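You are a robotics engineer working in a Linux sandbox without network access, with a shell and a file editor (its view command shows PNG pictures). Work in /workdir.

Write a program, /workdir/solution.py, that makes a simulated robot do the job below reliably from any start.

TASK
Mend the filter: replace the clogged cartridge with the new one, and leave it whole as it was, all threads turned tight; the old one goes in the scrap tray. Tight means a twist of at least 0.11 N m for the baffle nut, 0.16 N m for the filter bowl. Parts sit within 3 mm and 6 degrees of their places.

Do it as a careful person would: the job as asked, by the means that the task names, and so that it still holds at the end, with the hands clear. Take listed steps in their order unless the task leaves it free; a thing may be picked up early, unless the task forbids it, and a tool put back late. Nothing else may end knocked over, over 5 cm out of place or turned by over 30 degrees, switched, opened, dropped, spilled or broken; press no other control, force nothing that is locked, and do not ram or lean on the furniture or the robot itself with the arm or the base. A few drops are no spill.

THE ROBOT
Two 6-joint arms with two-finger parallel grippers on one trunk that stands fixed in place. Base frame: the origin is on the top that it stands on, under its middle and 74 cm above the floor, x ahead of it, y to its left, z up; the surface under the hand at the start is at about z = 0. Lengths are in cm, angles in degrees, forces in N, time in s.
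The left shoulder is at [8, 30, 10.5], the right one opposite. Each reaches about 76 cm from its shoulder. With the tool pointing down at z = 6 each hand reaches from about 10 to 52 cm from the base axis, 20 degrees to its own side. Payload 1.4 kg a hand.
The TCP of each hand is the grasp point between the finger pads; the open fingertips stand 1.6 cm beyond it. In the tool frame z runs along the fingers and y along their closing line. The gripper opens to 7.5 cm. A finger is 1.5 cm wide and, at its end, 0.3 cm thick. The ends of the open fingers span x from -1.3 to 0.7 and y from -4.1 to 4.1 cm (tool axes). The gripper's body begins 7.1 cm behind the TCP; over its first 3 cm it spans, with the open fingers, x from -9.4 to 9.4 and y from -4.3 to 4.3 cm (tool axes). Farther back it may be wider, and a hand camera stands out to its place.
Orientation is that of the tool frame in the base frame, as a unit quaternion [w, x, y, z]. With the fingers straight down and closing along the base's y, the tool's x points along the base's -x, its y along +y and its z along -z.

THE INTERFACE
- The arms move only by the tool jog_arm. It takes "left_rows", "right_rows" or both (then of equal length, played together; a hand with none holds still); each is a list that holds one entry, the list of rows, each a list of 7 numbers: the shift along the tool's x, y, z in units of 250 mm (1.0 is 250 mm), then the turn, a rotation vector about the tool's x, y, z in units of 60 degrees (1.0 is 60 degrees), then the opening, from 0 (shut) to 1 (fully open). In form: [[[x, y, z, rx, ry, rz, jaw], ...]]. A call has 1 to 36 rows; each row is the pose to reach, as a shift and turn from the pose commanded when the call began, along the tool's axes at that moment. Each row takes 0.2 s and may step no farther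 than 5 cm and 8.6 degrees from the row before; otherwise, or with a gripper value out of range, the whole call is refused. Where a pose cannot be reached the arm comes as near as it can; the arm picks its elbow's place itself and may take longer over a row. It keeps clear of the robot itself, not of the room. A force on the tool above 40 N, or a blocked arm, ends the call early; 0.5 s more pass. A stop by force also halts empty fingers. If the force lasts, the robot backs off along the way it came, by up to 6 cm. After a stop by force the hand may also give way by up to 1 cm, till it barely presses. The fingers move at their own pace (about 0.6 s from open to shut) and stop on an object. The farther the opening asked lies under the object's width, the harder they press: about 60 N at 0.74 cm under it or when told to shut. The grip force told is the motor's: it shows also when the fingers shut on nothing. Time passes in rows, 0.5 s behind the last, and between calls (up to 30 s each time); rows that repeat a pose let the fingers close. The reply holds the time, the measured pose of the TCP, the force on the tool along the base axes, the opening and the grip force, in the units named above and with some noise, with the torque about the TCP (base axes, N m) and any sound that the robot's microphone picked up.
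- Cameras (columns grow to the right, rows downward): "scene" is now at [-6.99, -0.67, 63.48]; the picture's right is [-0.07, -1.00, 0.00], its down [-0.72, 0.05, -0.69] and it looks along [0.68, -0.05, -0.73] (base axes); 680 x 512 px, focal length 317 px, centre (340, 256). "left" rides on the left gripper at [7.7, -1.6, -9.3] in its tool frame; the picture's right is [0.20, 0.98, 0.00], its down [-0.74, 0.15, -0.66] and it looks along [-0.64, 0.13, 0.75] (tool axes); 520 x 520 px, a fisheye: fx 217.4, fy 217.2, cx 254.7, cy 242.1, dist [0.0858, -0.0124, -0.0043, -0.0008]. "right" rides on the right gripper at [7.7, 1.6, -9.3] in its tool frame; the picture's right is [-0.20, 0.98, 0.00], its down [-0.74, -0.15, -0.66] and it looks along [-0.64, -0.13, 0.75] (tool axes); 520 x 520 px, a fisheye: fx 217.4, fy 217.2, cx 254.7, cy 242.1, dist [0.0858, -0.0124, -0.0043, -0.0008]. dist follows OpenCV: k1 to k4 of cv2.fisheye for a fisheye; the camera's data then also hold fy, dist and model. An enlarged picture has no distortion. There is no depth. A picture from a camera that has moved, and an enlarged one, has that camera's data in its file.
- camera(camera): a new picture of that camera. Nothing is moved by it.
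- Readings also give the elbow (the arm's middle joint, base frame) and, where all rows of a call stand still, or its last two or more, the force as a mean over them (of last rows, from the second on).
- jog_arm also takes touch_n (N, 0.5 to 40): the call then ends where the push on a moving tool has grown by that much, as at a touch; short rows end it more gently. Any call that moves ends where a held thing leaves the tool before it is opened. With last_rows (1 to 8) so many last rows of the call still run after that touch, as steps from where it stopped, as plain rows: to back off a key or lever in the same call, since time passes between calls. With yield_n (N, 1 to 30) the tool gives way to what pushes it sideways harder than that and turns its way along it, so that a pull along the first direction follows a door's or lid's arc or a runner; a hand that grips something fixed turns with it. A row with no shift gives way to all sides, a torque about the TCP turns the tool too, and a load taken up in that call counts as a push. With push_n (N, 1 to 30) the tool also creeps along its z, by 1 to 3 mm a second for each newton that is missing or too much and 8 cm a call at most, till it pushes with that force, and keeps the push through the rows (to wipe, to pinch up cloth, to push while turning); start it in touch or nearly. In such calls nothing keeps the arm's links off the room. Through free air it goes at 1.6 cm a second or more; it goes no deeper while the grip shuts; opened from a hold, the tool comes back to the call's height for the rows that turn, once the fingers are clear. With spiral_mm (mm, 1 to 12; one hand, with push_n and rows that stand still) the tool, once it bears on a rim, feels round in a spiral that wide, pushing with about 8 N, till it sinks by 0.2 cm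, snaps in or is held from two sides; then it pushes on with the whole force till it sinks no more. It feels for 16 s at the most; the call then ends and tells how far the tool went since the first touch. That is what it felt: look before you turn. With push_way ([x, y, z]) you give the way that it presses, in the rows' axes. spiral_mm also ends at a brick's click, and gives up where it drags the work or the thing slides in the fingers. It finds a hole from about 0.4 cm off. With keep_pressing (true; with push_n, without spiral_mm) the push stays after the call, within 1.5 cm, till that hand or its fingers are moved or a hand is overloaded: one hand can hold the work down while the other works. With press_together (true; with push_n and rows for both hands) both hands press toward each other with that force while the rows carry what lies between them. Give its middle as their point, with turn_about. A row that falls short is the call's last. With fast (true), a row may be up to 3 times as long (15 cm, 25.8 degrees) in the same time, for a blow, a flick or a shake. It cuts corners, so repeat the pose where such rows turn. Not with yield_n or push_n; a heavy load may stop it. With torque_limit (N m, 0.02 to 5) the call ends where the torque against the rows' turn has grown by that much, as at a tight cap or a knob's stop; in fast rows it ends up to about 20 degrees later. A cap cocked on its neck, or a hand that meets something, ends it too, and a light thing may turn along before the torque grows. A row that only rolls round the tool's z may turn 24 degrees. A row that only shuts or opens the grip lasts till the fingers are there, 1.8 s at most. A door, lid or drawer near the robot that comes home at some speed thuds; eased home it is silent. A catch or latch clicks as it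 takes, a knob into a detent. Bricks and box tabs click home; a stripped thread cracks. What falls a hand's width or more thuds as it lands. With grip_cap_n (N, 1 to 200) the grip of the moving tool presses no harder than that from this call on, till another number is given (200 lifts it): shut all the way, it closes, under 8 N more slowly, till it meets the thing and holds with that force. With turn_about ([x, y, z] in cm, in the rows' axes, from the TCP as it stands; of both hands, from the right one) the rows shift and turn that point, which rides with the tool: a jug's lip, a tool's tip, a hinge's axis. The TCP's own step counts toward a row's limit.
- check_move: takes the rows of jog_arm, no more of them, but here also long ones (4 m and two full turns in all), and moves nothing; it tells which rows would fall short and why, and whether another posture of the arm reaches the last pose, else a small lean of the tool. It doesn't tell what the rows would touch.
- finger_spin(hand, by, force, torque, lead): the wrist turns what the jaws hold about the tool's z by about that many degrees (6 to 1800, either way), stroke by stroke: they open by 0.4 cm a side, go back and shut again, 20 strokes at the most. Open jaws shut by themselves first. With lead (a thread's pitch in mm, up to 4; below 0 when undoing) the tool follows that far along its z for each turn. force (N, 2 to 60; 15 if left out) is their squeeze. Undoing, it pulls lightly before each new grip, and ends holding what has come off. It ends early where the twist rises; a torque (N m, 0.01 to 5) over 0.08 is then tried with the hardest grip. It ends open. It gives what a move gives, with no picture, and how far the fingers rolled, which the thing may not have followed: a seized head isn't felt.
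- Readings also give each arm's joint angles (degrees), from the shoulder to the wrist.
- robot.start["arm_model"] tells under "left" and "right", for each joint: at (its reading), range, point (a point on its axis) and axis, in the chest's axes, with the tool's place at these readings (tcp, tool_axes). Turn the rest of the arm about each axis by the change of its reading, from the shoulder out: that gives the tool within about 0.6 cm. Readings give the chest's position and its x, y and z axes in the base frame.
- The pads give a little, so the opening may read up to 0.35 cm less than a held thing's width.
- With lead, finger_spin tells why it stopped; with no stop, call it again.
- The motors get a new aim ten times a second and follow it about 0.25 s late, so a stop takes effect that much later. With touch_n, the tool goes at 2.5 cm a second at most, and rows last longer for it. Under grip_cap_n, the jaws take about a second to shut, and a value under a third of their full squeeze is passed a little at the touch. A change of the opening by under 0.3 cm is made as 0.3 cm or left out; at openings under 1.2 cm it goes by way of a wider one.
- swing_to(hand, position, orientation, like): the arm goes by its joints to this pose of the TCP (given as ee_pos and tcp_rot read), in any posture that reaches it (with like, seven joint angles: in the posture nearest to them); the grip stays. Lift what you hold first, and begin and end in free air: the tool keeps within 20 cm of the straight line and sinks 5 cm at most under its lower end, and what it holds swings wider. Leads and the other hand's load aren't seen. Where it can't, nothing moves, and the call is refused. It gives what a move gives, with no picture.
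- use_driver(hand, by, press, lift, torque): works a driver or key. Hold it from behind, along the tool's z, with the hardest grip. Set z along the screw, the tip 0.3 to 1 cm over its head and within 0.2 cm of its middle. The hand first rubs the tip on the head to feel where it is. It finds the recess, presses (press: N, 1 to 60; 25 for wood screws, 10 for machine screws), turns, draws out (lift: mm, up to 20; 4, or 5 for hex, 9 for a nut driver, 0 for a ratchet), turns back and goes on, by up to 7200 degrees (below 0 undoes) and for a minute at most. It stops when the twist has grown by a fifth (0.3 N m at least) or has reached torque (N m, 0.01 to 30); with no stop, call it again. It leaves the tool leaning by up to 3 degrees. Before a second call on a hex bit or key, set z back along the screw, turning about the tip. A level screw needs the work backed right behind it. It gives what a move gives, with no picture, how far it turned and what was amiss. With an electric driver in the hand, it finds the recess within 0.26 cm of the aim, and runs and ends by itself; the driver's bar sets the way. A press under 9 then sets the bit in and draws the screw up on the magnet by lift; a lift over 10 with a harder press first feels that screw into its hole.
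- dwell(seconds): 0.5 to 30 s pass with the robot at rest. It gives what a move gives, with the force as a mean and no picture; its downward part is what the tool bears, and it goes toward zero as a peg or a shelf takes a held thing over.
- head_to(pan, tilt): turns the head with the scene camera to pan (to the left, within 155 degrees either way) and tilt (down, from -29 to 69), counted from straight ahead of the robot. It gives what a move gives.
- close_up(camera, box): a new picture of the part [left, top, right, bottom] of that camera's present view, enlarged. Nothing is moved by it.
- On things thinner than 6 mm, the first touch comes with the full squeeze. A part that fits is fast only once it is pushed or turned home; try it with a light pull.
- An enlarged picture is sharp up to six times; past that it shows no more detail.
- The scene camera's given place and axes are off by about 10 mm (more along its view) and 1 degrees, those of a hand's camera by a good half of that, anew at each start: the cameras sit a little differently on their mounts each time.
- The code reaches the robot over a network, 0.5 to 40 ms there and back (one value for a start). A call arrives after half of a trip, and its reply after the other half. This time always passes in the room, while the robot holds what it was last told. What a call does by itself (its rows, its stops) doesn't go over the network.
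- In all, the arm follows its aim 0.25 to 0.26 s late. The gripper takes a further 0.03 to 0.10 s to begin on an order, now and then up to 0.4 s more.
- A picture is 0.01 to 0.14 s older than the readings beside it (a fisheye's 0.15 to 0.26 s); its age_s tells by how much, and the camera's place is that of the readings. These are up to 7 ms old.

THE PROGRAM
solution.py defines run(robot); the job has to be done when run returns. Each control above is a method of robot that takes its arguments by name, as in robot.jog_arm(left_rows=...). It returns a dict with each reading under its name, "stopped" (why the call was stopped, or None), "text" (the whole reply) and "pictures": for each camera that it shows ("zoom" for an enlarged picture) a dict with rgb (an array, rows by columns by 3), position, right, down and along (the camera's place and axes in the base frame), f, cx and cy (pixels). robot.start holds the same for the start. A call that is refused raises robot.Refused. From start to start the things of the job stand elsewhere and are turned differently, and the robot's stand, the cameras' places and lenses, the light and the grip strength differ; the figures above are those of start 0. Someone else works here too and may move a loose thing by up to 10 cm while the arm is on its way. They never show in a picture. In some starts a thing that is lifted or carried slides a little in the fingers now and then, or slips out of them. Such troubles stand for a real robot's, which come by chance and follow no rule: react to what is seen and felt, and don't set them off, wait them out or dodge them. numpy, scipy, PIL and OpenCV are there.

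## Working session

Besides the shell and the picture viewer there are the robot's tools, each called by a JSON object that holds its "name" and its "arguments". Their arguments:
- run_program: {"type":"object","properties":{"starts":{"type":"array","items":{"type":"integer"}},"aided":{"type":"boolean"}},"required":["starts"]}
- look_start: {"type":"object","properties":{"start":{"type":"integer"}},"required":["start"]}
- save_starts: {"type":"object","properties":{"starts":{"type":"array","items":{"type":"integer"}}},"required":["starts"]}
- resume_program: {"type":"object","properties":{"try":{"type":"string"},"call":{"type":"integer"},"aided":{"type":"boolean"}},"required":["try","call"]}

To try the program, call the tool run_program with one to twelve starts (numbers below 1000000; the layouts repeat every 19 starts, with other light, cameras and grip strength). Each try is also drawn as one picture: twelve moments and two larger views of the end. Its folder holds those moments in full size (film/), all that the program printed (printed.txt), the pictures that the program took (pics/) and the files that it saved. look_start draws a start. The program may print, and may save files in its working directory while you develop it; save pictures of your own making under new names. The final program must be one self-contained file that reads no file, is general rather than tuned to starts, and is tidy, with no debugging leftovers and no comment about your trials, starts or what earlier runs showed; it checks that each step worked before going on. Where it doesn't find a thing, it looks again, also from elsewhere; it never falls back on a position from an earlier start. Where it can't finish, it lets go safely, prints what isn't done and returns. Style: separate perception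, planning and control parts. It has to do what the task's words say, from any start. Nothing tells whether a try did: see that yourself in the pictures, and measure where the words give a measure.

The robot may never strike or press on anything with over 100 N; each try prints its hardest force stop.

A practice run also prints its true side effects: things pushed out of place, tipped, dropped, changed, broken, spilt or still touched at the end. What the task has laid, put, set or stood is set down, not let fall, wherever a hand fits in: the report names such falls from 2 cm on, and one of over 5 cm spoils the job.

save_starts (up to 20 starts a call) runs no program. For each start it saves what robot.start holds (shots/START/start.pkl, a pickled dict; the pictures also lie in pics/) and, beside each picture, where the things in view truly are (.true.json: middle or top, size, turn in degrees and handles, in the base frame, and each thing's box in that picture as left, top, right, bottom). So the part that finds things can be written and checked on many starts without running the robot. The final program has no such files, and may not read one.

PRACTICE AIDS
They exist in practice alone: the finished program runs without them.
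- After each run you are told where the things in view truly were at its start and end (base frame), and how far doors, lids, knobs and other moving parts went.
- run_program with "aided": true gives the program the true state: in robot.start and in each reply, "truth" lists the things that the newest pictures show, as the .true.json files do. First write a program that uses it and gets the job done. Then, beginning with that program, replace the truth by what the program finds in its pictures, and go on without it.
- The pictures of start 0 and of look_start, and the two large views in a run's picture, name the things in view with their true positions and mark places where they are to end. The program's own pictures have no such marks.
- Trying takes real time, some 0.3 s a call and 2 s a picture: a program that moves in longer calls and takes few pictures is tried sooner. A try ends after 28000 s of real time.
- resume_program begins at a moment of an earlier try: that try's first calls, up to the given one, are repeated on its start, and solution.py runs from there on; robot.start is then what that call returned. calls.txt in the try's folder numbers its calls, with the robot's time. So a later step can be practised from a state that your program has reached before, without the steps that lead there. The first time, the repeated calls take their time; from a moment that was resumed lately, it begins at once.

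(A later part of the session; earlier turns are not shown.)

```bash
cd /workdir; ls; ls dev | head -100; wc -l solution.py dev/solution_v6_final.py; diff -rq src src_v6; cat dev/final.sh
```

```text
__pycache__
dev
pics
runs
shots
solution.py
src
src_old
src_v1
src_v2
src_v3
src_v4
src_v5
src_v6
start0
Z5.pkl
board.py
build.sh
data.py
ed.py
exp1.py
exp2.py
exp3.py
exp4.py
exp5.py
exp6.py
exp7.py
exp8.py
exp_base.py
exp_drop.py
final.sh
kin.py
logs.py
mont.py
over.sh
p1.py
pick.py
showlog.py
solution_v6_final.py
sum.sh
t1.py
t10.py
t11.py
t12.py
t13.py
t14.py
t15.py
t16.py
t17.py
t18.py
t19.py
t2.py
t20.py
t3.py
t30.py
t31.py
t4.py
t40.py
t41.py
t42.py
t43.py
t44.py
t45.py
t46.py
t47.py
t48.py
t49.py
t5.py
t50.py
t51.py
t52.py
t53.py
t54.py
t55.py
t56.py
t57.py
t58.py
t6.py
t7.py
t8.py
t9.py
tips.py
vis.py
  1742 solution.py
  1652 dev/solution_v6_final.py
  3394 total
#!/bin/bash
cd /workdir/src
python3 - <<'P'
import glob,re
parts=[re.sub(r'(?m)^\s*debug\w*\(.*\n','',open(f).read().replace('\n\n    debug','\n\n@@    debug')).strip('\n') for f in sorted(glob.glob('[a-y]_*.py'))]
open('/workdir/solution.py','w').write('\n\n\n'.join(parts)+'\n')
P
python3 -m py_compile /workdir/solution.py; grep -n "debug\|@@" /workdir/solution.py
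```

```bash
cd /workdir; sed -n 1,520p dev/solution_v6_final.py
```

```text
"""Replaces the clogged cartridge of the air filter on the service board.

Lengths are in cm and angles in degrees unless a name says otherwise.  Poses are
4 x 4 matrices in the board frame: its origin lies on the table under the filter,
x runs to the board's far edge and z up.
"""
import re
from contextlib import contextmanager, suppress
from dataclasses import dataclass
from functools import cached_property
from itertools import chain, combinations, product

import cv2
import numpy as np
from scipy.ndimage import gaussian_filter, map_coordinates
from scipy.spatial.transform import Rotation

BOARD_HALF = (11.0, 25.0)
BOARD_TOP = 0.8
TRAY_HALF = (5.5, 4.25)
TRAY_HEIGHT = 2.8
TRAY_FLOOR = 0.4
FULL_OPENING = 7.5
CAMERA = np.array([7.7, 0.0, -9.3])       # about where a hand camera rides on its tool
FINGERTIP = np.array([0.52, 3.9, 1.44])   # the corner of an open finger that its camera sees
FINGER_SECTIONS = [(1.7, -0.7, 0.45), (-1.0, -3.2, 1.4), (-3.2, -6.0, 2.2), (-5.4, -9.5, 2.9)]   # z, back x, thickness
UP = np.array([0.0, 0.0, 1.0])


class Trouble(Exception):
    """A step of the job that cannot be done."""


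class Setback(Trouble):
    """A step that went wrong and may be tried again."""


# ---------------------------------------------------------------- geometry

def rotation(rotvec):
    return cv2.Rodrigues(np.asarray(rotvec, float))[0]


def rotvec_of(matrix):
    return Rotation.from_matrix(matrix[:3, :3]).as_rotvec()


def pose(position=(0, 0, 0), axes=None):
    matrix = np.eye(4)
    matrix[:3, 3] = position
    if axes is not None:
        matrix[:3, :3] = axes
    return matrix


def inverse(matrix):
    return pose(-matrix[:3, 3] @ matrix[:3, :3], matrix[:3, :3].T)


def transform(matrix, points):
    return np.asarray(points, float) @ matrix[:3, :3].T + matrix[:3, 3]


def unit(vectors):
    return vectors / np.maximum(np.linalg.norm(vectors, axis=-1, keepdims=True), 1e-12)


def nudged(matrix, step):
    """The pose shifted by step[:3] and turned in place by step[3:] (radians)."""
    return pose(matrix[:3, 3] + step[:3], rotation(step[3:]) @ matrix[:3, :3])


def difference(goal, start):
    """The step that nudges start to goal."""
    return np.r_[goal[:3, 3] - start[:3, 3], rotvec_of(goal[:3, :3] @ start[:3, :3].T)]


def distance_between(one, other):
    return np.linalg.norm(one[:3, 3] - other[:3, 3])


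def raised(matrix, height):
    return pose(height * UP) @ matrix


def upright(position, yaw=0.0):
    return pose(position, rotation(np.radians(yaw) * UP))


def yaw_of(matrix):
    return np.degrees(np.arctan2(-matrix[0, 1], matrix[1, 1]))


def tool_pose(position, yaw, lean):
    """Fingers down, the camera behind the heading yaw, the tips leaning out along it."""
    axes = np.diag([-1.0, 1.0, -1.0]) @ rotation([0.0, -np.radians(lean), 0.0])
    return upright(position, yaw) @ pose(axes=axes)


def line(start, goal, stride, turn=7.5):
    """Poses from start (left out) to goal, so many centimetres and degrees apart at most."""
    spin = np.radians(yaw_of(goal) - yaw_of(start)) * np.r_[0, 0, 0, UP]
    step = difference(nudged(goal, -spin), start)
    angle = np.degrees(np.linalg.norm(spin) + np.linalg.norm(step[3:]))
    count = int(max(np.linalg.norm(step[:3]) / stride, angle / turn)) + 1
    return [nudged(nudged(start, step * k / count), spin * k / count) for k in range(1, count + 1)]


def is_on_axis(point):
    """Whether a point lies on or over the filter."""
    return np.hypot(*point[:2]) < 1.5


def box_distance(beyond):
    """The signed distance to a box, from how far a point lies beyond each pair of its faces."""
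    return np.linalg.norm(np.maximum(beyond, 0), axis=-1) + np.minimum(beyond.max(axis=-1), 0)


def cross_matrix(v):
    return np.array([[0, -v[2], v[1]], [v[2], 0, -v[0]], [-v[1], v[0], 0]])


# -------------------------------------------------------------- perception

class View:
    """A picture with its camera's model and pose."""

    def __init__(self, picture, camera_pose=None):
        self.rgb = picture["rgb"]
        self.focal = np.array([picture["f"], picture.get("fy", picture["f"])])
        self.centre = np.array([picture["cx"], picture["cy"]]) - 0.5
        self.dist = picture.get("dist")
        axes = np.array([picture["right"], picture["down"], picture["along"]]).T
        self.told = pose(picture["position"], Rotation.from_matrix(axes).as_matrix())
        self.pose = self.told if camera_pose is None else camera_pose
        self.smooth = gaussian_filter(self.rgb.astype(np.float32), (0.8, 0.8, 0)) + 4
        self.hidden = cv2.dilate(np.uint8(self.smooth.max(axis=-1) < 10), np.ones((7, 7))) > 0
        self.board_colour = None

    def pixels(self, in_camera):
        if self.dist is None:
            flat = in_camera[..., :2] / np.maximum(in_camera[..., 2:], 1e-3)
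        else:
            radius = np.hypot(in_camera[..., 0], in_camera[..., 1]) + 1e-9
            angle = np.arctan2(radius, in_camera[..., 2])
            bend = np.polyval([*self.dist[::-1], 1.0], np.minimum(angle, 1.4) ** 2)
            flat = in_camera[..., :2] * (angle * bend / radius)[..., None]
        return flat * self.focal + self.centre

    def project(self, points, camera_pose=None):
        camera_pose = self.pose if camera_pose is None else camera_pose
        return self.pixels(transform(inverse(camera_pose), points))

    def sample(self, pixels):
        """Smoothed colours at these pixels; black outside the picture."""
        where = [pixels[..., 1], pixels[..., 0]]
        return np.stack([map_coordinates(self.smooth[..., c], where, order=1, cval=4.0)
                         for c in range(3)], axis=-1)

    def hide(self, points):
        """Leaves what lies behind the hull of these points out of all fits."""
        pixels = np.int32(np.round(np.clip(self.project(points), -4000, 4000)))
        self.hidden |= cv2.fillConvexPoly(np.zeros(self.hidden.shape, np.uint8), cv2.convexHull(pixels), 1) > 0

    def hide_fingers(self, tool, opening):
        for side in (-1, 1):
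            sections = [[(x, side * (opening / 2 + y), z) for x in (back, 0.8) for y in (-0.05, thick)]
                        for z, back, thick in FINGER_SECTIONS]
            for near, far in zip(sections, sections[1:]):
                self.hide(transform(tool, near + far))

    def measure_board_colour(self):
        pixels = self.project(plane_grid((0, 0), 10, 24, BOARD_TOP, 1.0).reshape(-1, 3))
        is_open = map_coordinates(self.hidden, pixels.T[::-1], order=0, cval=1) == 0
        return np.median(self.sample(pixels[is_open]), axis=0)

    @cached_property
    def tones(self):
        """How light and how warm each pixel is, compared with the board; NaN where hidden."""
        colours = self.smooth / self.board_colour
        tones = np.float32(np.stack([np.log(colours).mean(axis=-1), warmth(colours)], axis=-1))
        tones[self.hidden] = np.nan
        return tones

    def resample(self, points):
        """The picture as it falls on a grid of points."""
        pixels = self.project(points).astype(np.float32)
        return cv2.remap(self.smooth, pixels[..., 0], pixels[..., 1], cv2.INTER_LINEAR,
                         borderValue=(4, 4, 4))


def warmth(colours):
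    """About 0 on the board, below -0.4 on the blue table, above 0.7 on the yellow tray."""
    return np.log(colours[..., 0] / colours[..., 2])


def plane_grid(centre, half_x, half_y, height, step):
    x, y = np.meshgrid(np.arange(-half_x, half_x + step / 2, step),
                       np.arange(-half_y, half_y + step / 2, step), indexing="ij")
    return np.stack([centre[0] + x, centre[1] + y, np.full_like(x, height)], axis=-1)


def rectangle(half, height, step):
    """Points along the sides of a level rectangle, and the outward direction at each."""
    points, outward = [], []
    for axis, sign in product((0, 1), (-1, 1)):
        along = np.arange(-half[1 - axis] + step, half[1 - axis] - 0.8 * step, step)
        side = np.full((len(along), 3), height)
        side[:, axis], side[:, 1 - axis] = sign * half[axis], along
        points.append(side)
        outward.append(np.tile(sign * np.eye(3)[axis], (len(along), 1)))
    return np.vstack(points), np.vstack(outward)


def image_normals(view, points, outward, tangents):
    """Where edge points fall in the picture, and the outward normal of the edge there."""
    pixels = view.project(points)
    along = unit(view.project(points + 0.01 * tangents) - pixels)
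    normals = np.c_[along[:, 1], -along[:, 0]]
    away = ((view.project(points + 0.01 * outward) - pixels) * normals).sum(axis=1)
    return pixels, normals * np.where(away < 0, -1.0, 1.0)[:, None]


def peak_offsets(strength, offsets):
    """For each row: the offset of its highest peak, between samples, and that peak's height."""
    rows = np.arange(len(strength))
    best = strength[:, 1:-1].argmax(axis=1) + 1
    before, top, after = (strength[rows, best + k] for k in (-1, 0, 1))
    shift = 0.5 * (before - after) / np.minimum(before - 2 * top + after, -1e-6)
    is_peak = (before > 0) & (after > 0) & (top >= before) & (top >= after)
    return offsets[best] + np.clip(shift, -1, 1) * (offsets[1] - offsets[0]), top * is_peak


def robust_step(residuals, size, scale, stiffness):
    """One Gauss-Newton step that discounts outliers; also the residuals and the information."""
    now = residuals(np.zeros(size))
    slopes = np.array([(residuals(1e-4 * e) - now) / 1e-4 for e in np.eye(size)]).T
    weights = 1 / (1 + (now / scale) ** 2)
    information = slopes.T @ (slopes * weights[:, None]) + np.diag(stiffness)
    return -np.linalg.solve(information, slopes.T @ (weights * now)), now, information


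def fit_edges(view, start, spans):
    """Fits the view's pose to the board's edges, which are sought so many pixels away in each round.

    Returns how many edge points agree (0 if too few), the pose and its covariance.
    """
    view.pose = start
    points, outward = rectangle(BOARD_HALF, BOARD_TOP, 0.5)
    tangents = np.cross(UP, outward)
    for span in spans:
        pixels, normals = image_normals(view, points, outward, tangents)
        offsets = np.arange(-span - 4, span + 4.1, 0.5)
        colours = view.sample(pixels[:, None] + offsets[:, None] * normals[:, None])
        tint, lit = warmth(colours), colours.max(axis=-1) > 22
        inner, outer = tint[:, :-12], tint[:, 12:]
        is_rim = ((inner > -0.25) & (inner < 0.5) & (outer < inner - 0.22)
                  & lit[:, :-12] & lit[:, 12:])
        fall = (colours[:, 5:-7, 0] - colours[:, 7:-5, 0]) * is_rim
        found, height = peak_offsets(fall, offsets[6:-6])
        seen = (height > 4) & (np.convolve(height > 4, np.ones(7), "same") >= 5)    # lone points are seldom the board's
        if seen.sum() < 40:
            return 0, start, None
        targets = (pixels + found[:, None] * normals)[seen]

        def misses(step):
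            moved = view.project(points[seen], nudged(view.pose, step))
            return ((moved - targets) * normals[seen]).sum(axis=1)

        for scale in (span / 2, span / 4, span / 8):
            step, miss, information = robust_step(misses, 6, scale, [1] * 3 + [100] * 3)
            view.pose = nudged(view.pose, step)
    agreeing = (np.abs(miss) < 0.5).sum()
    if agreeing < max(40, 0.6 * seen.sum()):
        return 0, start, None
    return agreeing, view.pose, 0.5 ** 2 * np.linalg.inv(information)


def locate_camera(view, is_rough=False):
    """Sets the view's pose from the board's edges; a rough pose is tried from many sides.

    Returns the covariance of that pose, or None if the edges were not found.
    """
    guess = view.pose
    tries = [(guess, (8, 5, 3, 3)), (guess, (16, 10, 6, 4, 3, 3))]
    if is_rough:
        shifts = np.random.default_rng(0).normal(size=(24, 6)) * (1, 1, 0.4, 0.025, 0.025, 0.025)
        tries += [(nudged(guess, shift), (36, 24, 14, 8, 5, 3, 3)[k % 3:]) for k, shift in enumerate(shifts)]
    fits = [fit_edges(view, *start) for start in tries]
    fits = [fit for fit in fits if is_rough or distance_between(fit[1], guess) < 2.2]
    _, view.pose, covariance = max(fits, key=lambda fit: fit[0], default=(0, guess, None))
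    return covariance


def find_board(view):
    """The board's pose in the robot's base frame, from a picture of the scene camera."""
    step, centre = 0.5, (36.0, 0.0)
    tint = np.clip(warmth(view.resample(plane_grid(centre, 40, 60, BOARD_TOP, step))), -0.5, -0.1)
    points, outward = rectangle(BOARD_HALF, BOARD_TOP, 0.5)
    best = (-np.inf, None)
    for yaw in np.arange(-30, 31, 3):
        turn = rotation(np.radians(yaw) * UP)
        kernel = np.zeros((101, 131), np.float32)
        for side in (-1, 1):
            cells = np.round((points + side * outward) @ turn.T / step).astype(int)
            np.add.at(kernel, (cells[:, 0] + 50, cells[:, 1] + 65), -side)
        score = cv2.filter2D(tint, -1, kernel)
        i, j = np.unravel_index(score.argmax(), score.shape)
        if score[i, j] > best[0]:
            best = (score[i, j], pose([centre[0] - 40 + i * step, -60 + j * step, 0], turn))
    view.pose = inverse(best[1]) @ view.told
    if locate_camera(view, is_rough=True) is None:
        return None
    tilted = view.told @ inverse(view.pose)
    sight = tilted[:3, 3] - view.told[:3, 3]
    foot = view.told[:3, 3] - sight * view.told[2, 3] / sight[2]
    return pose(foot, rotation(np.arctan2(tilted[1, 0], tilted[0, 0]) * UP))


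def find_camera_mount(view):
    """The hand camera's pose on the tool, from the tips of the open fingers.

    The view's pose must be the nominal mount.  Returns None if the tips do not agree.
    """
    camera, middle = view.pose[:3, 3], FINGERTIP * [1, 0, 1]
    across = np.array([0.0, 1.0, 0.0])
    onward = np.cross(across, unit((middle - camera) * [1, 0, 1]))
    a, b = np.meshgrid(np.arange(-256, 256) * 0.025, np.arange(80, -88, -1) * 0.025)
    grid = middle + a[..., None] * across + b[..., None] * onward
    brightness = view.resample(grid).max(axis=-1)
    sights = []
    for half in (np.s_[:, :256], np.s_[:, 256:]):
        patch = brightness[half]
        level = (np.percentile(patch[-25:], 12) + np.median(patch[:70])) / 2
        for _ in range(2):
            dark = cv2.morphologyEx(np.uint8(patch < level), cv2.MORPH_OPEN, np.ones((5, 5)))
            count, labels = cv2.connectedComponents(dark)
            sizes = np.bincount(labels[-1], minlength=count)[1:]
            if not sizes.any():
                return None
            rows, columns = np.nonzero(labels == sizes.argmax() + 1)
            top = rows.min()
            tip, shank = rows < top + 8, (rows > top + 10) & (rows < top + 25)
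            column = int(columns[tip].mean())
            if top < 15 or not shank.any() or not 15 <= column <= 240:
                return None
            level = (np.median(patch[rows[shank], columns[shank]])
                     + np.median(patch[top - 14:top - 5, column - 15:column + 15])) / 2
        sights.append(unit(grid[half][rows[tip], columns[tip]].mean(axis=0) - camera))
    tips = [FINGERTIP * [1, -1, 1], FINGERTIP]
    crosswise = [np.eye(3) - np.outer(sight, sight) for sight in sights]
    place = np.linalg.solve(sum(crosswise), sum(m @ tip for m, tip in zip(crosswise, tips)))
    if np.linalg.norm(crosswise[0] @ (place - tips[0])) > 0.09 or np.linalg.norm(place - camera) > 3:
        return None
    return pose(place, view.pose[:3, :3])


# A tone: how light and how warm a surface is beside the board, and the spread of each.
BLUE = (-0.55, -0.8, 0.3, 0.25)
CLEAR = (0.0, -0.26, 0.3, 0.1)
BLACK = (-1.15, -0.42, 0.3, 0.3)
BROWN = (-0.65, 0.25, 0.35, 0.15)
LIT_BROWN = (-0.25, 0.25, 0.5, 0.3)
WHITE = (0.0, -0.1, 1.0, 0.06)
LIT_WHITE = (0.4, -0.1, 0.5, 0.12)
YELLOW = (-0.35, 0.8, 0.6, 0.28)
ANY = (0.0, 0.0, np.inf, np.inf)
EDGE_CONTRAST = (0.1, 0.06)


@dataclass(frozen=True, eq=False)
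class Part:
    """A round part: cylinders (radius, foot, top, tone) on its own z axis, and how it is held."""
    name: str
    cylinders: tuple
    seat: float             # the height of its foot in the finished filter
    hold: float             # how far above its foot it is gripped
    depth: float            # how far beyond the TCP the fingers take it
    width: float            # the opening that the gripper reads on it
    squeeze: float          # N
    score: float            # the least outline score at which it counts as seen
    bore: tuple = ()        # the radius of a dark hole in its top, and the tone round that

    @property
    def radius(self):
        return max(cylinder[0] for cylinder in self.cylinders)

    @property
    def height(self):
        return max(cylinder[2] for cylinder in self.cylinders)

    @property
    def slack(self):
        """How far it can slide down before it leaves the fingers."""
        return max(top for radius, _, top, _ in self.cylinders if radius > 1) - self.hold - self.depth + 1.9

    def rims(self):
        """Points round the foot and the top of each cylinder."""
        angles = np.linspace(0, 2 * np.pi, 12, endpoint=False)
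        return np.array([(radius * np.cos(angle), radius * np.sin(angle), height)
                         for radius, foot, top, _ in self.cylinders for height in (foot, top) for angle in angles])

    def distance(self, points):
        beyond = np.c_[np.hypot(points[:, 0], points[:, 1]), np.abs(points[:, 2] - self.height / 2)]
        return box_distance(beyond - (self.radius, self.height / 2))

    def outline(self, eyes):
        """The silhouette seen from each eye: points, the outward directions, the tones inside."""
        points, outward, tones = [], [], []
        bearing = np.arctan2(eyes[:, 1:2], eyes[:, 0:1])
        distance, level = np.hypot(eyes[:, 1:2], eyes[:, 0:1]), eyes[:, 2:]
        spread = np.linspace(-0.94, 0.94, 14)

        def add(radius, angles, heights, sideways, upward, tone):
            angles, heights, upward = np.broadcast_arrays(bearing + angles, heights, upward)
            cos, sin = np.cos(angles), np.sin(angles)
            points.append(np.stack([radius * cos, radius * sin, heights], axis=-1))
            outward.append(np.stack([sideways * cos, sideways * sin, upward], axis=-1))
            tones.extend([tone] * angles.shape[1])

        for radius, foot, top, tone in self.cylinders:
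            graze = np.arccos(np.minimum(radius / distance, 0.999))
            count = int(np.clip(5 * (top - foot) / radius, 1, 12))
            for side in (-1, 1):
                add(radius, side * graze, foot + (top - foot) * (np.arange(count) + 0.5) / count, 1, 0, tone)
            for height, upward in ((foot, -1), (top, 1)):
                if height in (0, self.height):
                    is_cap_seen = upward * (level - height) > 0
                    angles = np.where(is_cap_seen, np.pi + spread * (np.pi - graze), spread * graze)
                    add(radius, angles, height, 1, upward, tone)
        add(radius, spread * graze, self.height, 1, -1, ANY)
        if self.bore:
            add(self.bore[0], np.linspace(0, 2 * np.pi, 24, endpoint=False), self.height, -1, 0, self.bore[1])
        return np.concatenate(points, axis=1), np.concatenate(outward, axis=1), np.array(tones)


class Tray:
    """The scrap tray, an open box with its long side along its own x."""
    name = "scrap tray"
    height = TRAY_HEIGHT
    radius = TRAY_HALF[0]
    score = 0.5

    @staticmethod
    def rims():
        return np.vstack([rectangle(TRAY_HALF, height, 0.7)[0] for height in (0.0, TRAY_HEIGHT)])

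    @staticmethod
    def distance(points):
        from_wall = np.abs(box_distance(np.abs(points[:, :2]) - TRAY_HALF) + 0.15) - 0.15
        return box_distance(np.c_[from_wall, points[:, 2] - TRAY_HEIGHT])

    @staticmethod
    def outline(eyes):
        points, outward = rectangle(TRAY_HALF, 0.0, 1.0)
        is_far = ((eyes[:, None] - points) * outward).sum(axis=-1, keepdims=True) < 0
        points = points + np.where(is_far, TRAY_HEIGHT * UP, -0.3 * outward)
        return points, outward + (2 * is_far - 1) * UP, np.tile(YELLOW, (len(outward), 1))


GUARD = Part("bowl guard", ((2.6, 0.0, 5.8, BLUE),),
             seat=5.0, hold=4.1, depth=0.6, width=5.1, squeeze=30, score=0.3)
BOWL = Part("filter bowl", ((1.97, 0.0, 0.6, CLEAR), (2.2, 0.6, 6.3, CLEAR),
                            (0.66, 8.15, 8.6, BLACK), (0.38, 8.6, 9.4, BLACK)),
            seat=4.3, hold=3.7, depth=0.6, width=4.3, squeeze=25, score=0.25)
NUT = Part("baffle nut", ((1.6, 0.0, 0.3, BLACK), (1.22, 0.3, 1.5, BLACK)),
           seat=8.3, hold=1.3, depth=1.1, width=2.4, squeeze=28, score=0.3)
OLD = Part("clogged cartridge", ((1.3, 0.0, 3.4, BROWN),),
           seat=4.9, hold=2.3, depth=0.6, width=2.55, squeeze=15, score=0.22, bore=(0.75, LIT_BROWN))
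NEW = Part("new cartridge", ((1.3, 0.0, 3.4, WHITE),),
           seat=4.9, hold=2.3, depth=0.6, width=2.55, squeeze=15, score=0.27, bore=(0.75, LIT_WHITE))
TRAY = Tray()


def outline_scores(view, part, poses, gap, edges=0.0):
    """For each pose of the part: how well its outline shows, from -1 to 1.

    The tones are compared gap centimetres inside and outside the outline.  edges is the
    share that any edge along the outline earns, whatever its tones.
    """
    to_camera = inverse(view.pose) @ poses
    turns, shifts = to_camera[:, :3, :3], to_camera[:, :3, 3]
    points, outward, tones = part.outline(-np.einsum("nij,ni->nj", turns, shifts))
    points = points @ turns.transpose(0, 2, 1) + shifts[:, None]
    outward, sight = outward @ turns.transpose(0, 2, 1), unit(points)
    outward = unit(outward - sight * (outward * sight).sum(axis=-1, keepdims=True))

    def tones_at(direction):
        pixels = np.float32(view.pixels(points + gap * direction))
        return cv2.remap(view.tones, pixels, None, cv2.INTER_LINEAR, borderValue=(np.nan, np.nan))

    def unlikeness(seen):
        return np.minimum(np.linalg.norm((seen - tones[:, :2]) / tones[:, 2:], axis=-1), 3.0)

    inside, outside = tones_at(-outward), tones_at(outward)
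    contrast = np.tanh(unlikeness(outside) - unlikeness(inside))
    if edges:
        along = np.cross(sight, outward)
        across, lengthwise = (np.linalg.norm(change / EDGE_CONTRAST, axis=-1)
                              for change in (outside - inside, tones_at(along) - tones_at(-along)))
        sharpness = (across - lengthwise) / (across + 1)
        contrast = (1 - edges) * contrast + edges * sharpness
    return np.nansum(contrast, axis=1) / np.maximum(np.isfinite(contrast).sum(axis=1), 0.6 * len(tones))


def fit_part(view, part, start, spans, pivot=(0, 0, 0), edges=0.4):
    """The pose near start where the part's outline shows best, and its score.

    spans tells how far it may lie off along its own axes and be turned about them.
    """
    spans = np.array(spans, float)
    lever = np.array([1, 1, 1, *[np.radians(max(part.height / 2, part.radius))] * 3])
    pixel = distance_between(start, view.pose) / view.focal[0]
    finest = max(0.05, 0.02 * part.radius, 1.3 * pixel)
    chance = np.random.default_rng(0)
    steps = np.vstack([0 * spans, chance.uniform(-1, 1, (300 * np.count_nonzero(spans), 6)) * spans])
    for gap in np.maximum([0.2, 0.15, 0.11, 0.08, 0.06, 0, 0, 0], finest):
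        poses = np.tile(np.eye(4), (len(steps), 1, 1))
        poses[:, :3, :3] = Rotation.from_rotvec(steps[:, 3:], degrees=True).as_matrix()
        poses[:, :3, 3] = steps[:, :3] + pivot - poses[:, :3, :3] @ pivot
```

```bash
cd /workdir; cp dev/solution_v6_final.py solution.py; sed -n 520,1080p solution.py
```

```text
        poses[:, :3, 3] = steps[:, :3] + pivot - poses[:, :3, :3] @ pivot
        poses = start @ poses
        scores = outline_scores(view, part, poses, gap, edges)
        order = np.argsort(-scores)
        best = steps[order[:24]]
        scatter = np.cov(best.T) + np.diag((spans > 0) * (0.15 * gap / lever) ** 2)
        fresh = best[chance.integers(0, 12, 300)] + chance.multivariate_normal(np.zeros(6), scatter, 300)
        steps = np.vstack([best, 0 * spans, np.clip(fresh, -spans, spans)])
    return poses[order[0]], scores[order[0]]


def search_part(view, part, stances, spots):
    """The best pose of the part in one of these stances on one of these spots, and its score."""
    candidates = []
    for stance in stances:
        poses = np.tile(stance, (len(spots), 1, 1))
        poses[:, :3, 3] += spots
        scores = outline_scores(view, part, poses, 0.25 * np.sqrt(part.radius))
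        candidates += [(scores[k], poses[k]) for k in np.argsort(-scores)[:4]]
    candidates.sort(key=lambda candidate: -candidate[0])
    fits = [fit_part(view, part, start, (0, 0, 0.2, 0, 0, 0) if is_on_axis(start[:3, 3]) else level_spans(part, start, 0.6))
            for _, start in candidates[:4]]
    return max(fits, key=lambda fit: fit[1])


def level_spans(part, part_pose, shift):
    """The spans of a fit in which the part only slides and turns on what it rests on."""
    upward = np.abs(part_pose[2, :3]) > 0.7
    shows_turn = part is TRAY or not upward[2]
    return [*(shift * ~upward), *(12 * upward * shows_turn)]


def slide_of(view, part, expected):
    """How far a held part hangs below the pose expected of it, or None if it does not show."""
    reach = part.slack / 2 + 0.3
    place, score = fit_part(view, part, raised(expected, 0.3 - reach), (0.1, 0.1, reach, 0, 0, 0), edges=0.6)
    return expected[2, 3] - place[2, 3] if score > part.score else None


def head_rise(before, after):
    """How far the filter's head has risen between two pictures of one camera."""
    angles = np.linspace(-1.2, 1.2, 90) + np.arctan2(before.pose[1, 3], before.pose[0, 3])
    ring = np.c_[np.cos(angles), np.sin(angles), 0 * angles]
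    ring *= 2.6 / np.abs(ring).max(axis=1, keepdims=True)
    wall = ring[:, None] + np.linspace(2.7, 4.4, 24)[:, None] * UP

    def texture(view, rise):
        light = np.log(view.resample(wall + rise * UP).sum(axis=-1))
        return unit((light - light.mean(axis=1, keepdims=True)).ravel())

    rises = np.arange(-0.3, 1.2, 0.025)
    return rises[np.argmax([texture(before, 0) @ texture(after, rise) for rise in rises])]


# ---------------------------------------------------------------- planning

class Kinematics:
    """One arm's joints, placed in the board frame."""

    MOVING = [0, 1, 3, 4, 5, 6]
    STIFFNESS = np.array([300, 300, 300, 18, 13, 13])   # N m per radian

    def __init__(self, model, chest):
        self.home = np.radians(model["at"])[self.MOVING]
        self.low, self.high = np.radians(model["range"])[self.MOVING].T
        self.points = transform(chest, model["point"])[self.MOVING]
        self.axes = unit(np.array(model["axis"])[self.MOVING] @ chest[:3, :3].T)
        tool_axes = Rotation.from_matrix(np.array(model["tool_axes"]).T).as_matrix()
        self.tool = chest @ pose(model["tcp"], tool_axes)

    def forward(self, joints):
        """The tool's pose and the Jacobian at these joint angles (radians)."""
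        link, points, axes = np.eye(4), np.empty((6, 3)), np.empty((6, 3))
        for i, (point, axis) in enumerate(zip(self.points, self.axes)):
            points[i], axes[i] = transform(link, point), link[:3, :3] @ axis
            turn = rotation(axis * (joints[i] - self.home[i]))
            link = link @ pose(point - turn @ point, turn)
        tool = link @ self.tool
        return tool, np.vstack([np.cross(axes, tool[:3, 3] - points).T, axes.T])

    def solve(self, goal, joints):
        """The joint angles for a pose, from a guess and without regard to their ranges."""
        weights = np.array([1, 1, 1, 20, 20, 20])
        for _ in range(40):
            tool, jacobian = self.forward(joints)
            miss, jacobian = difference(goal, tool) * weights, jacobian * weights[:, None]
            if np.linalg.norm(miss) < 0.01:
                return joints
            step = jacobian.T @ np.linalg.solve(jacobian @ jacobian.T + 0.3 * np.eye(6), miss)
            joints = joints + step * min(1.0, 0.5 / np.abs(step).max())
        return None

    def heading(self, point):
        """The yaw of the way from the shoulder to a point."""
        x, y, _ = point - self.points[0]
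        return np.degrees(np.arctan2(y, x))

    def margin(self, goal):
        """How far a pose keeps from the joints' limits, a stretched elbow and the arm's own stand; 1 is ample."""
        guess = self.home.copy()
        guess[0] = np.radians(self.heading(goal[:3, 3] - 22 * goal[:3, 2])) * self.axes[0, 2]
        joints = self.solve(goal, guess)
        if joints is None:
            return -9.0
        from_stand = np.linalg.norm((transform(goal, CAMERA) - self.points[0])[:2])
        from_limits = np.degrees(min(*(joints - self.low), *(self.high - joints), joints[2] - 0.7))
        return min(from_limits / 10, (from_stand - 11) / 3)

    def strained(self, reading, joints, force):
        """The command under which the soft joints make the tool exert a force at this reading."""
        tool, jacobian = self.forward(joints)
        return reading @ inverse(tool) @ self.forward(joints + force @ jacobian[:3] / 100 / self.STIFFNESS)[0]


@dataclass(eq=False)
class Posture:
    """An arm's joints at one moment, and how the tool answers there to errors of the joints and the stand."""
    joints: np.ndarray
    moves: int
    by_joints: np.ndarray
    by_stand: np.ndarray

    @classmethod
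    def of(cls, arm, joints, moves):
        tool, jacobian = arm.forward(joints)
        stand = np.block([[np.eye(3), -cross_matrix(tool[:3, 3])], [np.zeros((3, 3)), np.eye(3)]])
        return cls(joints, moves, jacobian, stand * [1.5, 1.5, 0.3, 0.005, 0.005, 0.02])

    def gap(self, other):
        return np.degrees(np.linalg.norm(self.joints - other.joints))

    def covariance(self, other):
        """How the tool's error in this posture goes with that in another."""
        gap, age = self.gap(other), abs(self.moves - other.moves)
        spread = (2.0 ** 2 + 0.5 ** 2 * np.exp(-0.5 * (gap / 60) ** 2)
                  + 0.2 ** 2 * np.exp(-0.5 * (gap / 20) ** 2) * 0.85 ** age)
        return (spread * np.radians(1) ** 2 * self.by_joints @ other.by_joints.T
                + (1 + 0.03 * 0.995 ** age) * self.by_stand @ other.by_stand.T)


@dataclass(eq=False)
class Fix:
    """A measurement: in this posture, slopes times the tool's error gave these values."""
    posture: Posture
    slopes: np.ndarray
    values: np.ndarray
    noise: np.ndarray

    def repeats(self, other):
        return len(self.values) == len(other.values) and self.posture.gap(other.posture) < 2


class PoseError:
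    """How far the tool truly lies from its reading: a Gaussian process over the postures."""

    def __init__(self):
        self.fixes = []
        self.weights = []

    def learn(self, new):
        self.fixes = [fix for fix in self.fixes if not new.repeats(fix)][-39:] + [new]
        gram = np.block([[a.slopes @ a.posture.covariance(b.posture) @ b.slopes.T + (a.noise if a is b else 0)
                          for b in self.fixes] for a in self.fixes])
        weights = np.linalg.solve(gram, np.concatenate([fix.values for fix in self.fixes]))
        shares = np.split(weights, np.cumsum([len(fix.values) for fix in self.fixes]))
        self.weights = [share @ fix.slopes for fix, share in zip(self.fixes, shares)]

    def predict(self, posture):
        return sum((posture.covariance(fix.posture) @ weight for fix, weight in zip(self.fixes, self.weights)),
                   np.zeros(6))


STUD_TOP = 9.5
HEAD_BOXES = np.array([(3.65, 3.65, 1.9), (2.6, 2.6, 5.0), (1.4, 4.2, 4.4), (0.3, 0.3, STUD_TOP)])   # half x, half y, top
LEANS = (20, 28, 36)
HOVER = 1.0             # the gap under a part or a fingertip before it comes down


def gripper_points(side, opening):
    """Points on the fingers, their racks, the wrist and the camera, in the tool frame."""
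    def solid(near, far, sections):
        return [(x, y, z) for x0, x1, y0, y1, z in np.linspace(near, far, sections)
                for x in np.linspace(x0, x1, int((x1 - x0) / 1.5) + 2)
                for y in np.linspace(y0, y1, int(abs(y1 - y0) / 1.5) + 2)]

    half = opening / 2
    rack, lens = max(half + 2.7, 7 - half), -1.6 if side == "left" else 1.6
    points = []
    for sign in (-1, 1):
        points += solid((-0.6, 0.7, sign * half, sign * (half + 0.35), 1.6),
                        (-9.5, 0.7, sign * half, sign * (half + 2.7), -5.4), 7)
    points += solid((-9.5, 0.7, -rack, rack, -5.8), (-9.5, 0.7, -rack, rack, -7.1), 2)
    points += solid((-7.4, -1.4, -3, 3, -9), (-7.4, -1.4, -3, 3, -24), 6)
    points += solid((6, 9.4, lens - 1.6, lens + 1.6, -7.7), (6, 9.4, lens - 1.6, lens + 1.6, -11), 3)
    return np.vstack([points, np.linspace((-1, 0, -12), (7, lens, -9.3), 6)])


def opening_for(part):
    return min(part.width + 2.2, FULL_OPENING)


def nominal_hold(part, lean):
    """The part's pose in the tool frame when it is gripped upright at this lean."""
    return pose([0, 0, part.depth]) @ inverse(tool_pose(part.hold * UP, 0, lean))


def holding(hold, foot, yaw):
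    """The tool pose with this yaw that stands a part, so held, upright at foot."""
    return upright(foot, yaw - yaw_of(inverse(hold))) @ inverse(hold)


class Scene:
    """Where the things are that no hand carries, and how far a shape keeps from them."""

    def __init__(self):
        self.places = {part: upright(part.seat * UP) for part in (OLD, NUT, BOWL, GUARD)}

    def foot(self, thing):
        return self.places[thing][:3, 3].copy()

    def is_mounted(self, thing):
        return thing in self.places and is_on_axis(self.foot(thing))

    def is_scrapped(self, part):
        return np.all(np.abs(transform(inverse(self.places[TRAY]), self.foot(part))[:2]) < TRAY_HALF)

    def loose(self):
        """The things that stand about, off the filter."""
        return [thing for thing in self.places
                if not self.is_mounted(thing) and not (thing is OLD and self.is_scrapped(OLD))]

    def possible_spots(self, thing):
        """Where a thing may stand: near its noted place, or else anywhere about the board or on the filter."""
        spots = plane_grid((0, 0), 13, 28, BOARD_TOP, 1.0 if thing is TRAY else 0.5).reshape(-1, 3)
        spots = spots[np.abs(spots[:, :2]).max(axis=1) > 2.5 + min(thing.radius, 3)]
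        spots[np.any(np.abs(spots[:, :2]) > BOARD_HALF, axis=1), 2] = 0
        for other in self.places.keys() - {thing, TRAY}:
            spots = spots[np.linalg.norm(spots - self.foot(other), axis=1) > other.radius]
        if thing in self.places:
            return spots[np.linalg.norm(spots - self.foot(thing), axis=1) < 11]
        if thing is TRAY:
            return spots
        return np.vstack([spots, np.arange(thing.seat, self.top() + 0.2, 0.2)[:, None] * UP])

    @contextmanager
    def supposing(self, part, place):
        """The scene, for a while, with a part at another place; None takes it away."""
        kept = self.places
        self.places = {thing: at for thing, at in {**kept, part: place}.items() if at is not None}
        yield
        self.places = kept

    def top(self):
        """The height of the filter as far as it is built up."""
        return max([STUD_TOP] + [self.foot(part)[2] + part.height for part in self.places if self.is_mounted(part)])

    def clearance(self, points, ignoring=None):
        """ignoring is a loose part that is about to be touched."""
        x, y, z = points.T
        gaps = [z + 0.8, 0.89 * (11.5 + 0.5 * z - x), np.maximum(34 - np.abs(y), z - 15)]
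        gaps += [box_distance(np.abs(points) - box) for box in HEAD_BOXES]
        gaps += [thing.distance(transform(inverse(place), points))
                 for thing, place in self.places.items() if thing is not ignoring]
        return min(gap.min() for gap in gaps)

    def route(self, shape, start, goal):
        """Poses that take the shape from start to goal as low as it safely goes, like a taut string."""
        path = [start] + line(start, goal, 1.5)
        heights = []
        for tool in path:
            points = transform(tool, shape)
            rise = next((rise for rise in np.arange(0, 20, 0.5) if self.clearance(points + rise * UP) > 0.9), 20)
            heights.append(tool[2, 3] + rise + 0.5 * (rise > 0))
        taut = list(heights)
        for i, j in combinations(range(len(path)), 2):
            taut[i:j + 1] = np.maximum(taut[i:j + 1], np.linspace(heights[i], heights[j], j + 1 - i))
        return [raised(tool, height - tool[2, 3]) for tool, height in zip(path, taut)] + [goal]


class Planner:
    """Chooses hands, grips and places; a merit of 1 means ample room and reach."""

    def __init__(self, scene, arms):
        self.scene, self.arms = scene, arms
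        self.failures = []      # the hand, the place and the yaw of approaches that came to nothing

    def has_failed_at(self, foot):
        return any(np.linalg.norm(place - foot) < 2 for _, place, _ in self.failures)

    def best_yaw(self, side, part, hold, foot):
        """The merit and the yaw of the best way to take or leave a part that stands at foot."""
        arm = self.arms[side]
        if is_on_axis(foot):
            tool = holding(hold, foot, arm.heading(foot))
            lift = self.scene.top() + HOVER + part.slack - foot[2]
            return min(1.0, arm.margin(tool), arm.margin(raised(tool, lift))), arm.heading(foot)
        sight = np.linspace(CAMERA, transform(hold, part.height / 2 * UP), 8)
        shape = np.vstack([gripper_points(side, opening_for(part)), sight])
        options = []
        for swing in range(-90, 91, 15):
            yaw = arm.heading(foot) + swing
            tool = holding(hold, foot, yaw)
            points = transform(tool, shape)
            room = min(self.scene.clearance(points + rise * UP, part) for rise in (0, 2, 4, 6))
            failed = sum(hand == side and np.linalg.norm(place - foot) < 2 and abs(angle - yaw) < 20
                         for hand, place, angle in self.failures)
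            options.append((min(room / 2, 1.0) - abs(swing) / 900 - 0.3 * failed, yaw, tool))
        best = (-np.inf, None)
        for room, yaw, tool in sorted(options, key=lambda option: -option[0]):
            if room > best[0]:
                merit = min(room, arm.margin(tool), arm.margin(raised(tool, part.height + 2)))
                best = max(best, (merit, yaw), key=lambda option: option[0])
        return best

    def choose(self, part, feet, favourite="left"):
        """The merit, the hand and the lean that serve the part best at all of these places."""
        best = (-np.inf, None, None)
        for side, lean in product(sorted(self.arms, key=lambda side: side != favourite), LEANS):
            cost = (lean - LEANS[0]) / 100 + 0.2 * (side != favourite)
            if 1 - cost > best[0]:
                merit = min(self.best_yaw(side, part, nominal_hold(part, lean), foot)[0] for foot in feet)
                best = max(best, (merit - cost, side, lean), key=lambda option: option[0])
        return best

    def hindrance(self, part, feet):
        """The loose part that is best moved aside for a hand to get at this one, if any."""
        best = (self.choose(part, feet)[0] + 0.2, None)
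        for other in self.scene.loose():
            if other not in (part, TRAY):
                merit = self.choose(other, [self.scene.foot(other)])[0]
                with self.scene.supposing(other, None):
                    merit = min(merit, self.choose(part, feet)[0])
                best = max(best, (merit, other), key=lambda option: option[0])
        return best[1]

    def parking_spot(self, side, part, hold):
        """A free spot on the board that this hand reaches and that leaves the other parts within reach."""
        scene = self.scene
        spots = plane_grid((-0.5, 0), 7, 21, BOARD_TOP, 1.75).reshape(-1, 3)
        room = [(np.hypot(*spots.T[:2]) - HEAD_BOXES[0, 0] - part.radius) / (4.5 + 0.3 * part.height),
                (np.hypot(*(spots - self.arms[side].points[0]).T[:2]) - 17) / 8]
        room += [0.3 + np.linalg.norm(spots - place, axis=1) / 8 for _, place, _ in self.failures]
        for thing in scene.loose():
            beside = transform(inverse(scene.places[thing]), spots + UP)
            inside = thing is TRAY and np.all(np.abs(beside[:, :2]) < TRAY_HALF, axis=1)
            gap = np.where(inside, 0, thing.distance(beside)) - part.radius
            room.append(gap / (3.5 + 0.35 * max(part.height, thing.height)))
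        rank = np.minimum(np.min(room, axis=0), 1) - np.linalg.norm(spots - (-2, 9, 0), axis=1) / 200
        errands = [(OLD, self.tray_spot()) if thing is TRAY else (thing, scene.foot(thing)) for thing in scene.loose()]

        def access():
            return np.array([self.choose(other, [foot])[0] for other, foot in errands])

        best, unhindered = (-np.inf, None), access()
        for k in np.argsort(-rank)[:90]:
            if rank[k] < best[0]:
                break
            merit = min(rank[k], self.best_yaw(side, part, hold, spots[k])[0])
            if merit > best[0]:
                with scene.supposing(part, pose(spots[k])):
                    merit = min(merit, 1.1 + (access() - unhindered).min(initial=0))
            best = max(best, (merit, spots[k]), key=lambda option: option[0])
        return best[1]

    def tray_spot(self):
        return self.scene.foot(TRAY) + TRAY_FLOOR * UP


def seating_offsets(yaw):
    """Small level shifts to try a part at, the likeliest first; errors are greatest along the hand's yaw."""
    grid = [(0.15 * (i + j % 2 / 2), 0.13 * j, 0) for i in range(-4, 5) for j in range(-3, 4)]
    return transform(upright((0, 0, 0), yaw), sorted(grid, key=lambda shift: np.hypot(shift[0], 1.5 * shift[1]))[:27])


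# ----------------------------------------------------------------- control

CONTACT = 4.0           # N that a resting tool reads only when it presses on something


class Link:
    """Calls the robot and keeps its latest readings."""

    def __init__(self, robot):
        self.robot = robot
        self.readings = dict(robot.start)
        self.sounds = set()

    def call(self, control, **arguments):
        try:
            reply = getattr(self.robot, control)(**arguments)
        except self.robot.Refused as refusal:
            raise Setback(f"the robot refused a call ({refusal})") from refusal
        self.readings.update(reply)
        self.sounds.update(re.findall(r"heard: (\w+)", reply["text"]))
        return reply

    def picture(self, camera, box=None):
        if box is None:
            return self.call("camera", camera=camera)["pictures"][camera]
        return self.call("close_up", camera=camera, box=[int(edge) for edge in box])["pictures"]["zoom"]

    def jog(self, plans, rest=2, **options):
        """Sends each hand through its poses (as it would read them) and lets it rest so many rows."""
        rows = {f"{hand.side}_rows": [hand.rows(poses + poses[-1:] * rest)] for hand, poses in plans.items()}
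        reply = self.call("jog_arm", **rows, **options)
        for hand, poses in plans.items():
            hand.moves += 1
            hand.aim = hand.read_pose() if reply["stopped"] else poses[-1]
        return reply


class Hand:
    """One arm, steered by where its camera says the tool truly is."""

    def __init__(self, link, side, board):
        self.link, self.side = link, side
        self.from_base = inverse(board)
        start = link.robot.start
        chest = pose(start["chest position"], np.array(start["chest axes"]).T)
        self.arm = Kinematics(start["arm_model"][side], self.from_base @ chest)
        self.error = PoseError()
        self.moves = 0
        self.opening = FULL_OPENING
        self.mount = inverse(self.read_pose()) @ self.from_base @ View(start["pictures"][side]).told
        self.board_colour = None
        self.aim = self.read_pose()
        self.load = None        # the part in the fingers
        self.hold = None        # its pose in the tool frame

    def reading(self, name):
        return self.link.readings[f"{self.side}_{name}"]

    def joints(self):
        return np.radians(self.reading("joint angles"))[Kinematics.MOVING]

    def read_pose(self):
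        w, x, y, z = self.reading("tcp_rot")
        return self.from_base @ pose(self.reading("ee_pos"), Rotation.from_quat([x, y, z, w]).as_matrix())

    def posture(self, joints=None):
        return Posture.of(self.arm, self.joints() if joints is None else joints, self.moves)

    def pose(self):
        """Where the tool truly is."""
        return nudged(self.read_pose(), self.error.predict(self.posture()))

    def foot(self):
        """Where the foot of the held part is."""
        return (self.pose() @ self.hold)[:3, 3]

    def shape(self):
        """Points on the gripper and on the held part, also as low as that could slide."""
        points = gripper_points(self.side, max(self.reading("gripper_width"), self.opening))
        if self.load is None:
            return points
        rims = transform(self.hold, self.load.rims())
        return np.vstack([points, rims, rims - self.load.slack * UP @ self.pose()[:3, :3]])

    def view(self):
        view = View(self.link.picture(self.side), self.pose() @ self.mount)
        view.hide_fingers(self.pose(), self.reading("gripper_width"))
        view.board_colour = self.board_colour
        return view

    def is_calibrated(self):
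        """Whether two views of the board have agreed on where the tool is."""
        return len(self.error.fixes) > 1

    def look(self):
        """Takes a picture and learns from the board's edges in it where the tool truly is."""
        view = self.view()
        was_rough = not self.is_calibrated()
        covariance = locate_camera(view, was_rough)
        tool = view.pose @ inverse(self.mount)
        if covariance is not None:
            if was_rough and distance_between(tool, self.pose()) > 1.2:
                self.error = PoseError()
            lever = np.eye(6)
            lever[:3, 3:] = -cross_matrix(tool[:3, 3] - view.pose[:3, 3])
            noise = lever @ covariance @ lever.T + np.diag([0.015] * 3 + [0.001] * 3) ** 2
            self.error.learn(Fix(self.posture(), np.eye(6), difference(tool, self.read_pose()), noise))
            if was_rough:
                view.board_colour = self.board_colour = view.measure_board_colour()
        view.pose = self.pose() @ self.mount
        return view

    def correct(self, seen, truly):
        """Learns from a point that is seen beside its true place how far off the tool lies sideways."""
        tool, posture = self.pose(), self.posture()
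        across = tool[:3, 1]
        slopes = np.r_[across, np.cross(seen - tool[:3, 3], across)][None]
        self.error.learn(Fix(posture, slopes, slopes @ self.error.predict(posture) + across @ (truly - seen), 0.07 ** 2))

    def look_past_load(self):
        view = self.look()
        view.hide(transform(self.pose() @ self.hold, self.load.rims()))
        return view

    def check_hold(self):
        """Looks whether the held part has slid in the fingers; returns how far it has in all."""
        part = self.load
        slide = slide_of(self.look(), part, self.pose() @ self.hold)
        if slide is not None and slide > 0.25:
            self.hold = inverse(self.pose()) @ raised(self.pose() @ self.hold, -slide)
        return transform(inverse(self.hold), (0, 0, part.depth))[2] - part.hold

    def calibrate_mount(self):
        mount = find_camera_mount(View(self.link.picture(self.side, (135, 150, 375, 290)), self.mount))
        if mount is not None:
            self.mount = mount
        return mount is not None

    def rows(self, poses):
        steps = [inverse(self.aim) @ reading for reading in poses]
        return [[*(step[:3, 3] / 25).tolist(), *(np.degrees(rotvec_of(step)) / 60).tolist(),
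                 self.opening / FULL_OPENING] for step in steps]

    def move(self, *goals, stride=2.5, loaded=False, rest=2, **options):
        """Moves the tool on straight lines through true poses.

        Unless the tool is loaded, the move also makes up for what it lags behind its last aim.
        """
        if not loaded:
            self.aim = self.read_pose()
        joints = self.joints()
        last = nudged(self.aim, self.error.predict(self.posture(joints)))
        readings = []
        for goal in goals:
            for tool in line(last, goal, stride):
                for _ in range(2):
                    reading = nudged(tool, -self.error.predict(self.posture(joints)))
                    solved = self.arm.solve(reading, joints)
                    joints = joints if solved is None else solved
                readings.append(reading)
            last = goal
        while True:
            batch, readings = readings[:32], readings[32:]
            reply = self.link.jog({self: batch}, 0 if readings else rest, **options)
            if self.load and self.reading("gripper_width") < self.load.width - 0.6:
                part, self.load = self.load, None
                raise Setback(f"the {part.name} slipped out of the fingers")
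            if reply["stopped"] or not readings:
                return reply

    def settle(self, goal, within=0.07):
        """Corrects the tool's pose a few times; returns how far from the goal it stays."""
        for tries_left in range(4, -1, -1):
            miss = difference(goal, self.pose())
            distance = np.linalg.norm(miss[:3])
            if not tries_left or distance < within and np.degrees(np.linalg.norm(miss[3:])) < 1:
                return distance
            self.move(goal)

    def push(self, way):
        """How hard the resting tool presses in a direction."""
        return -self.from_base[:3, :3] @ self.reading("mean force") @ way

    def creep(self, goal):
        """Goes towards the goal in small steps; true if the tool met something and stopped there."""
        way = unit((goal - self.pose())[:3, 3])
        self.aim = self.read_pose()
```

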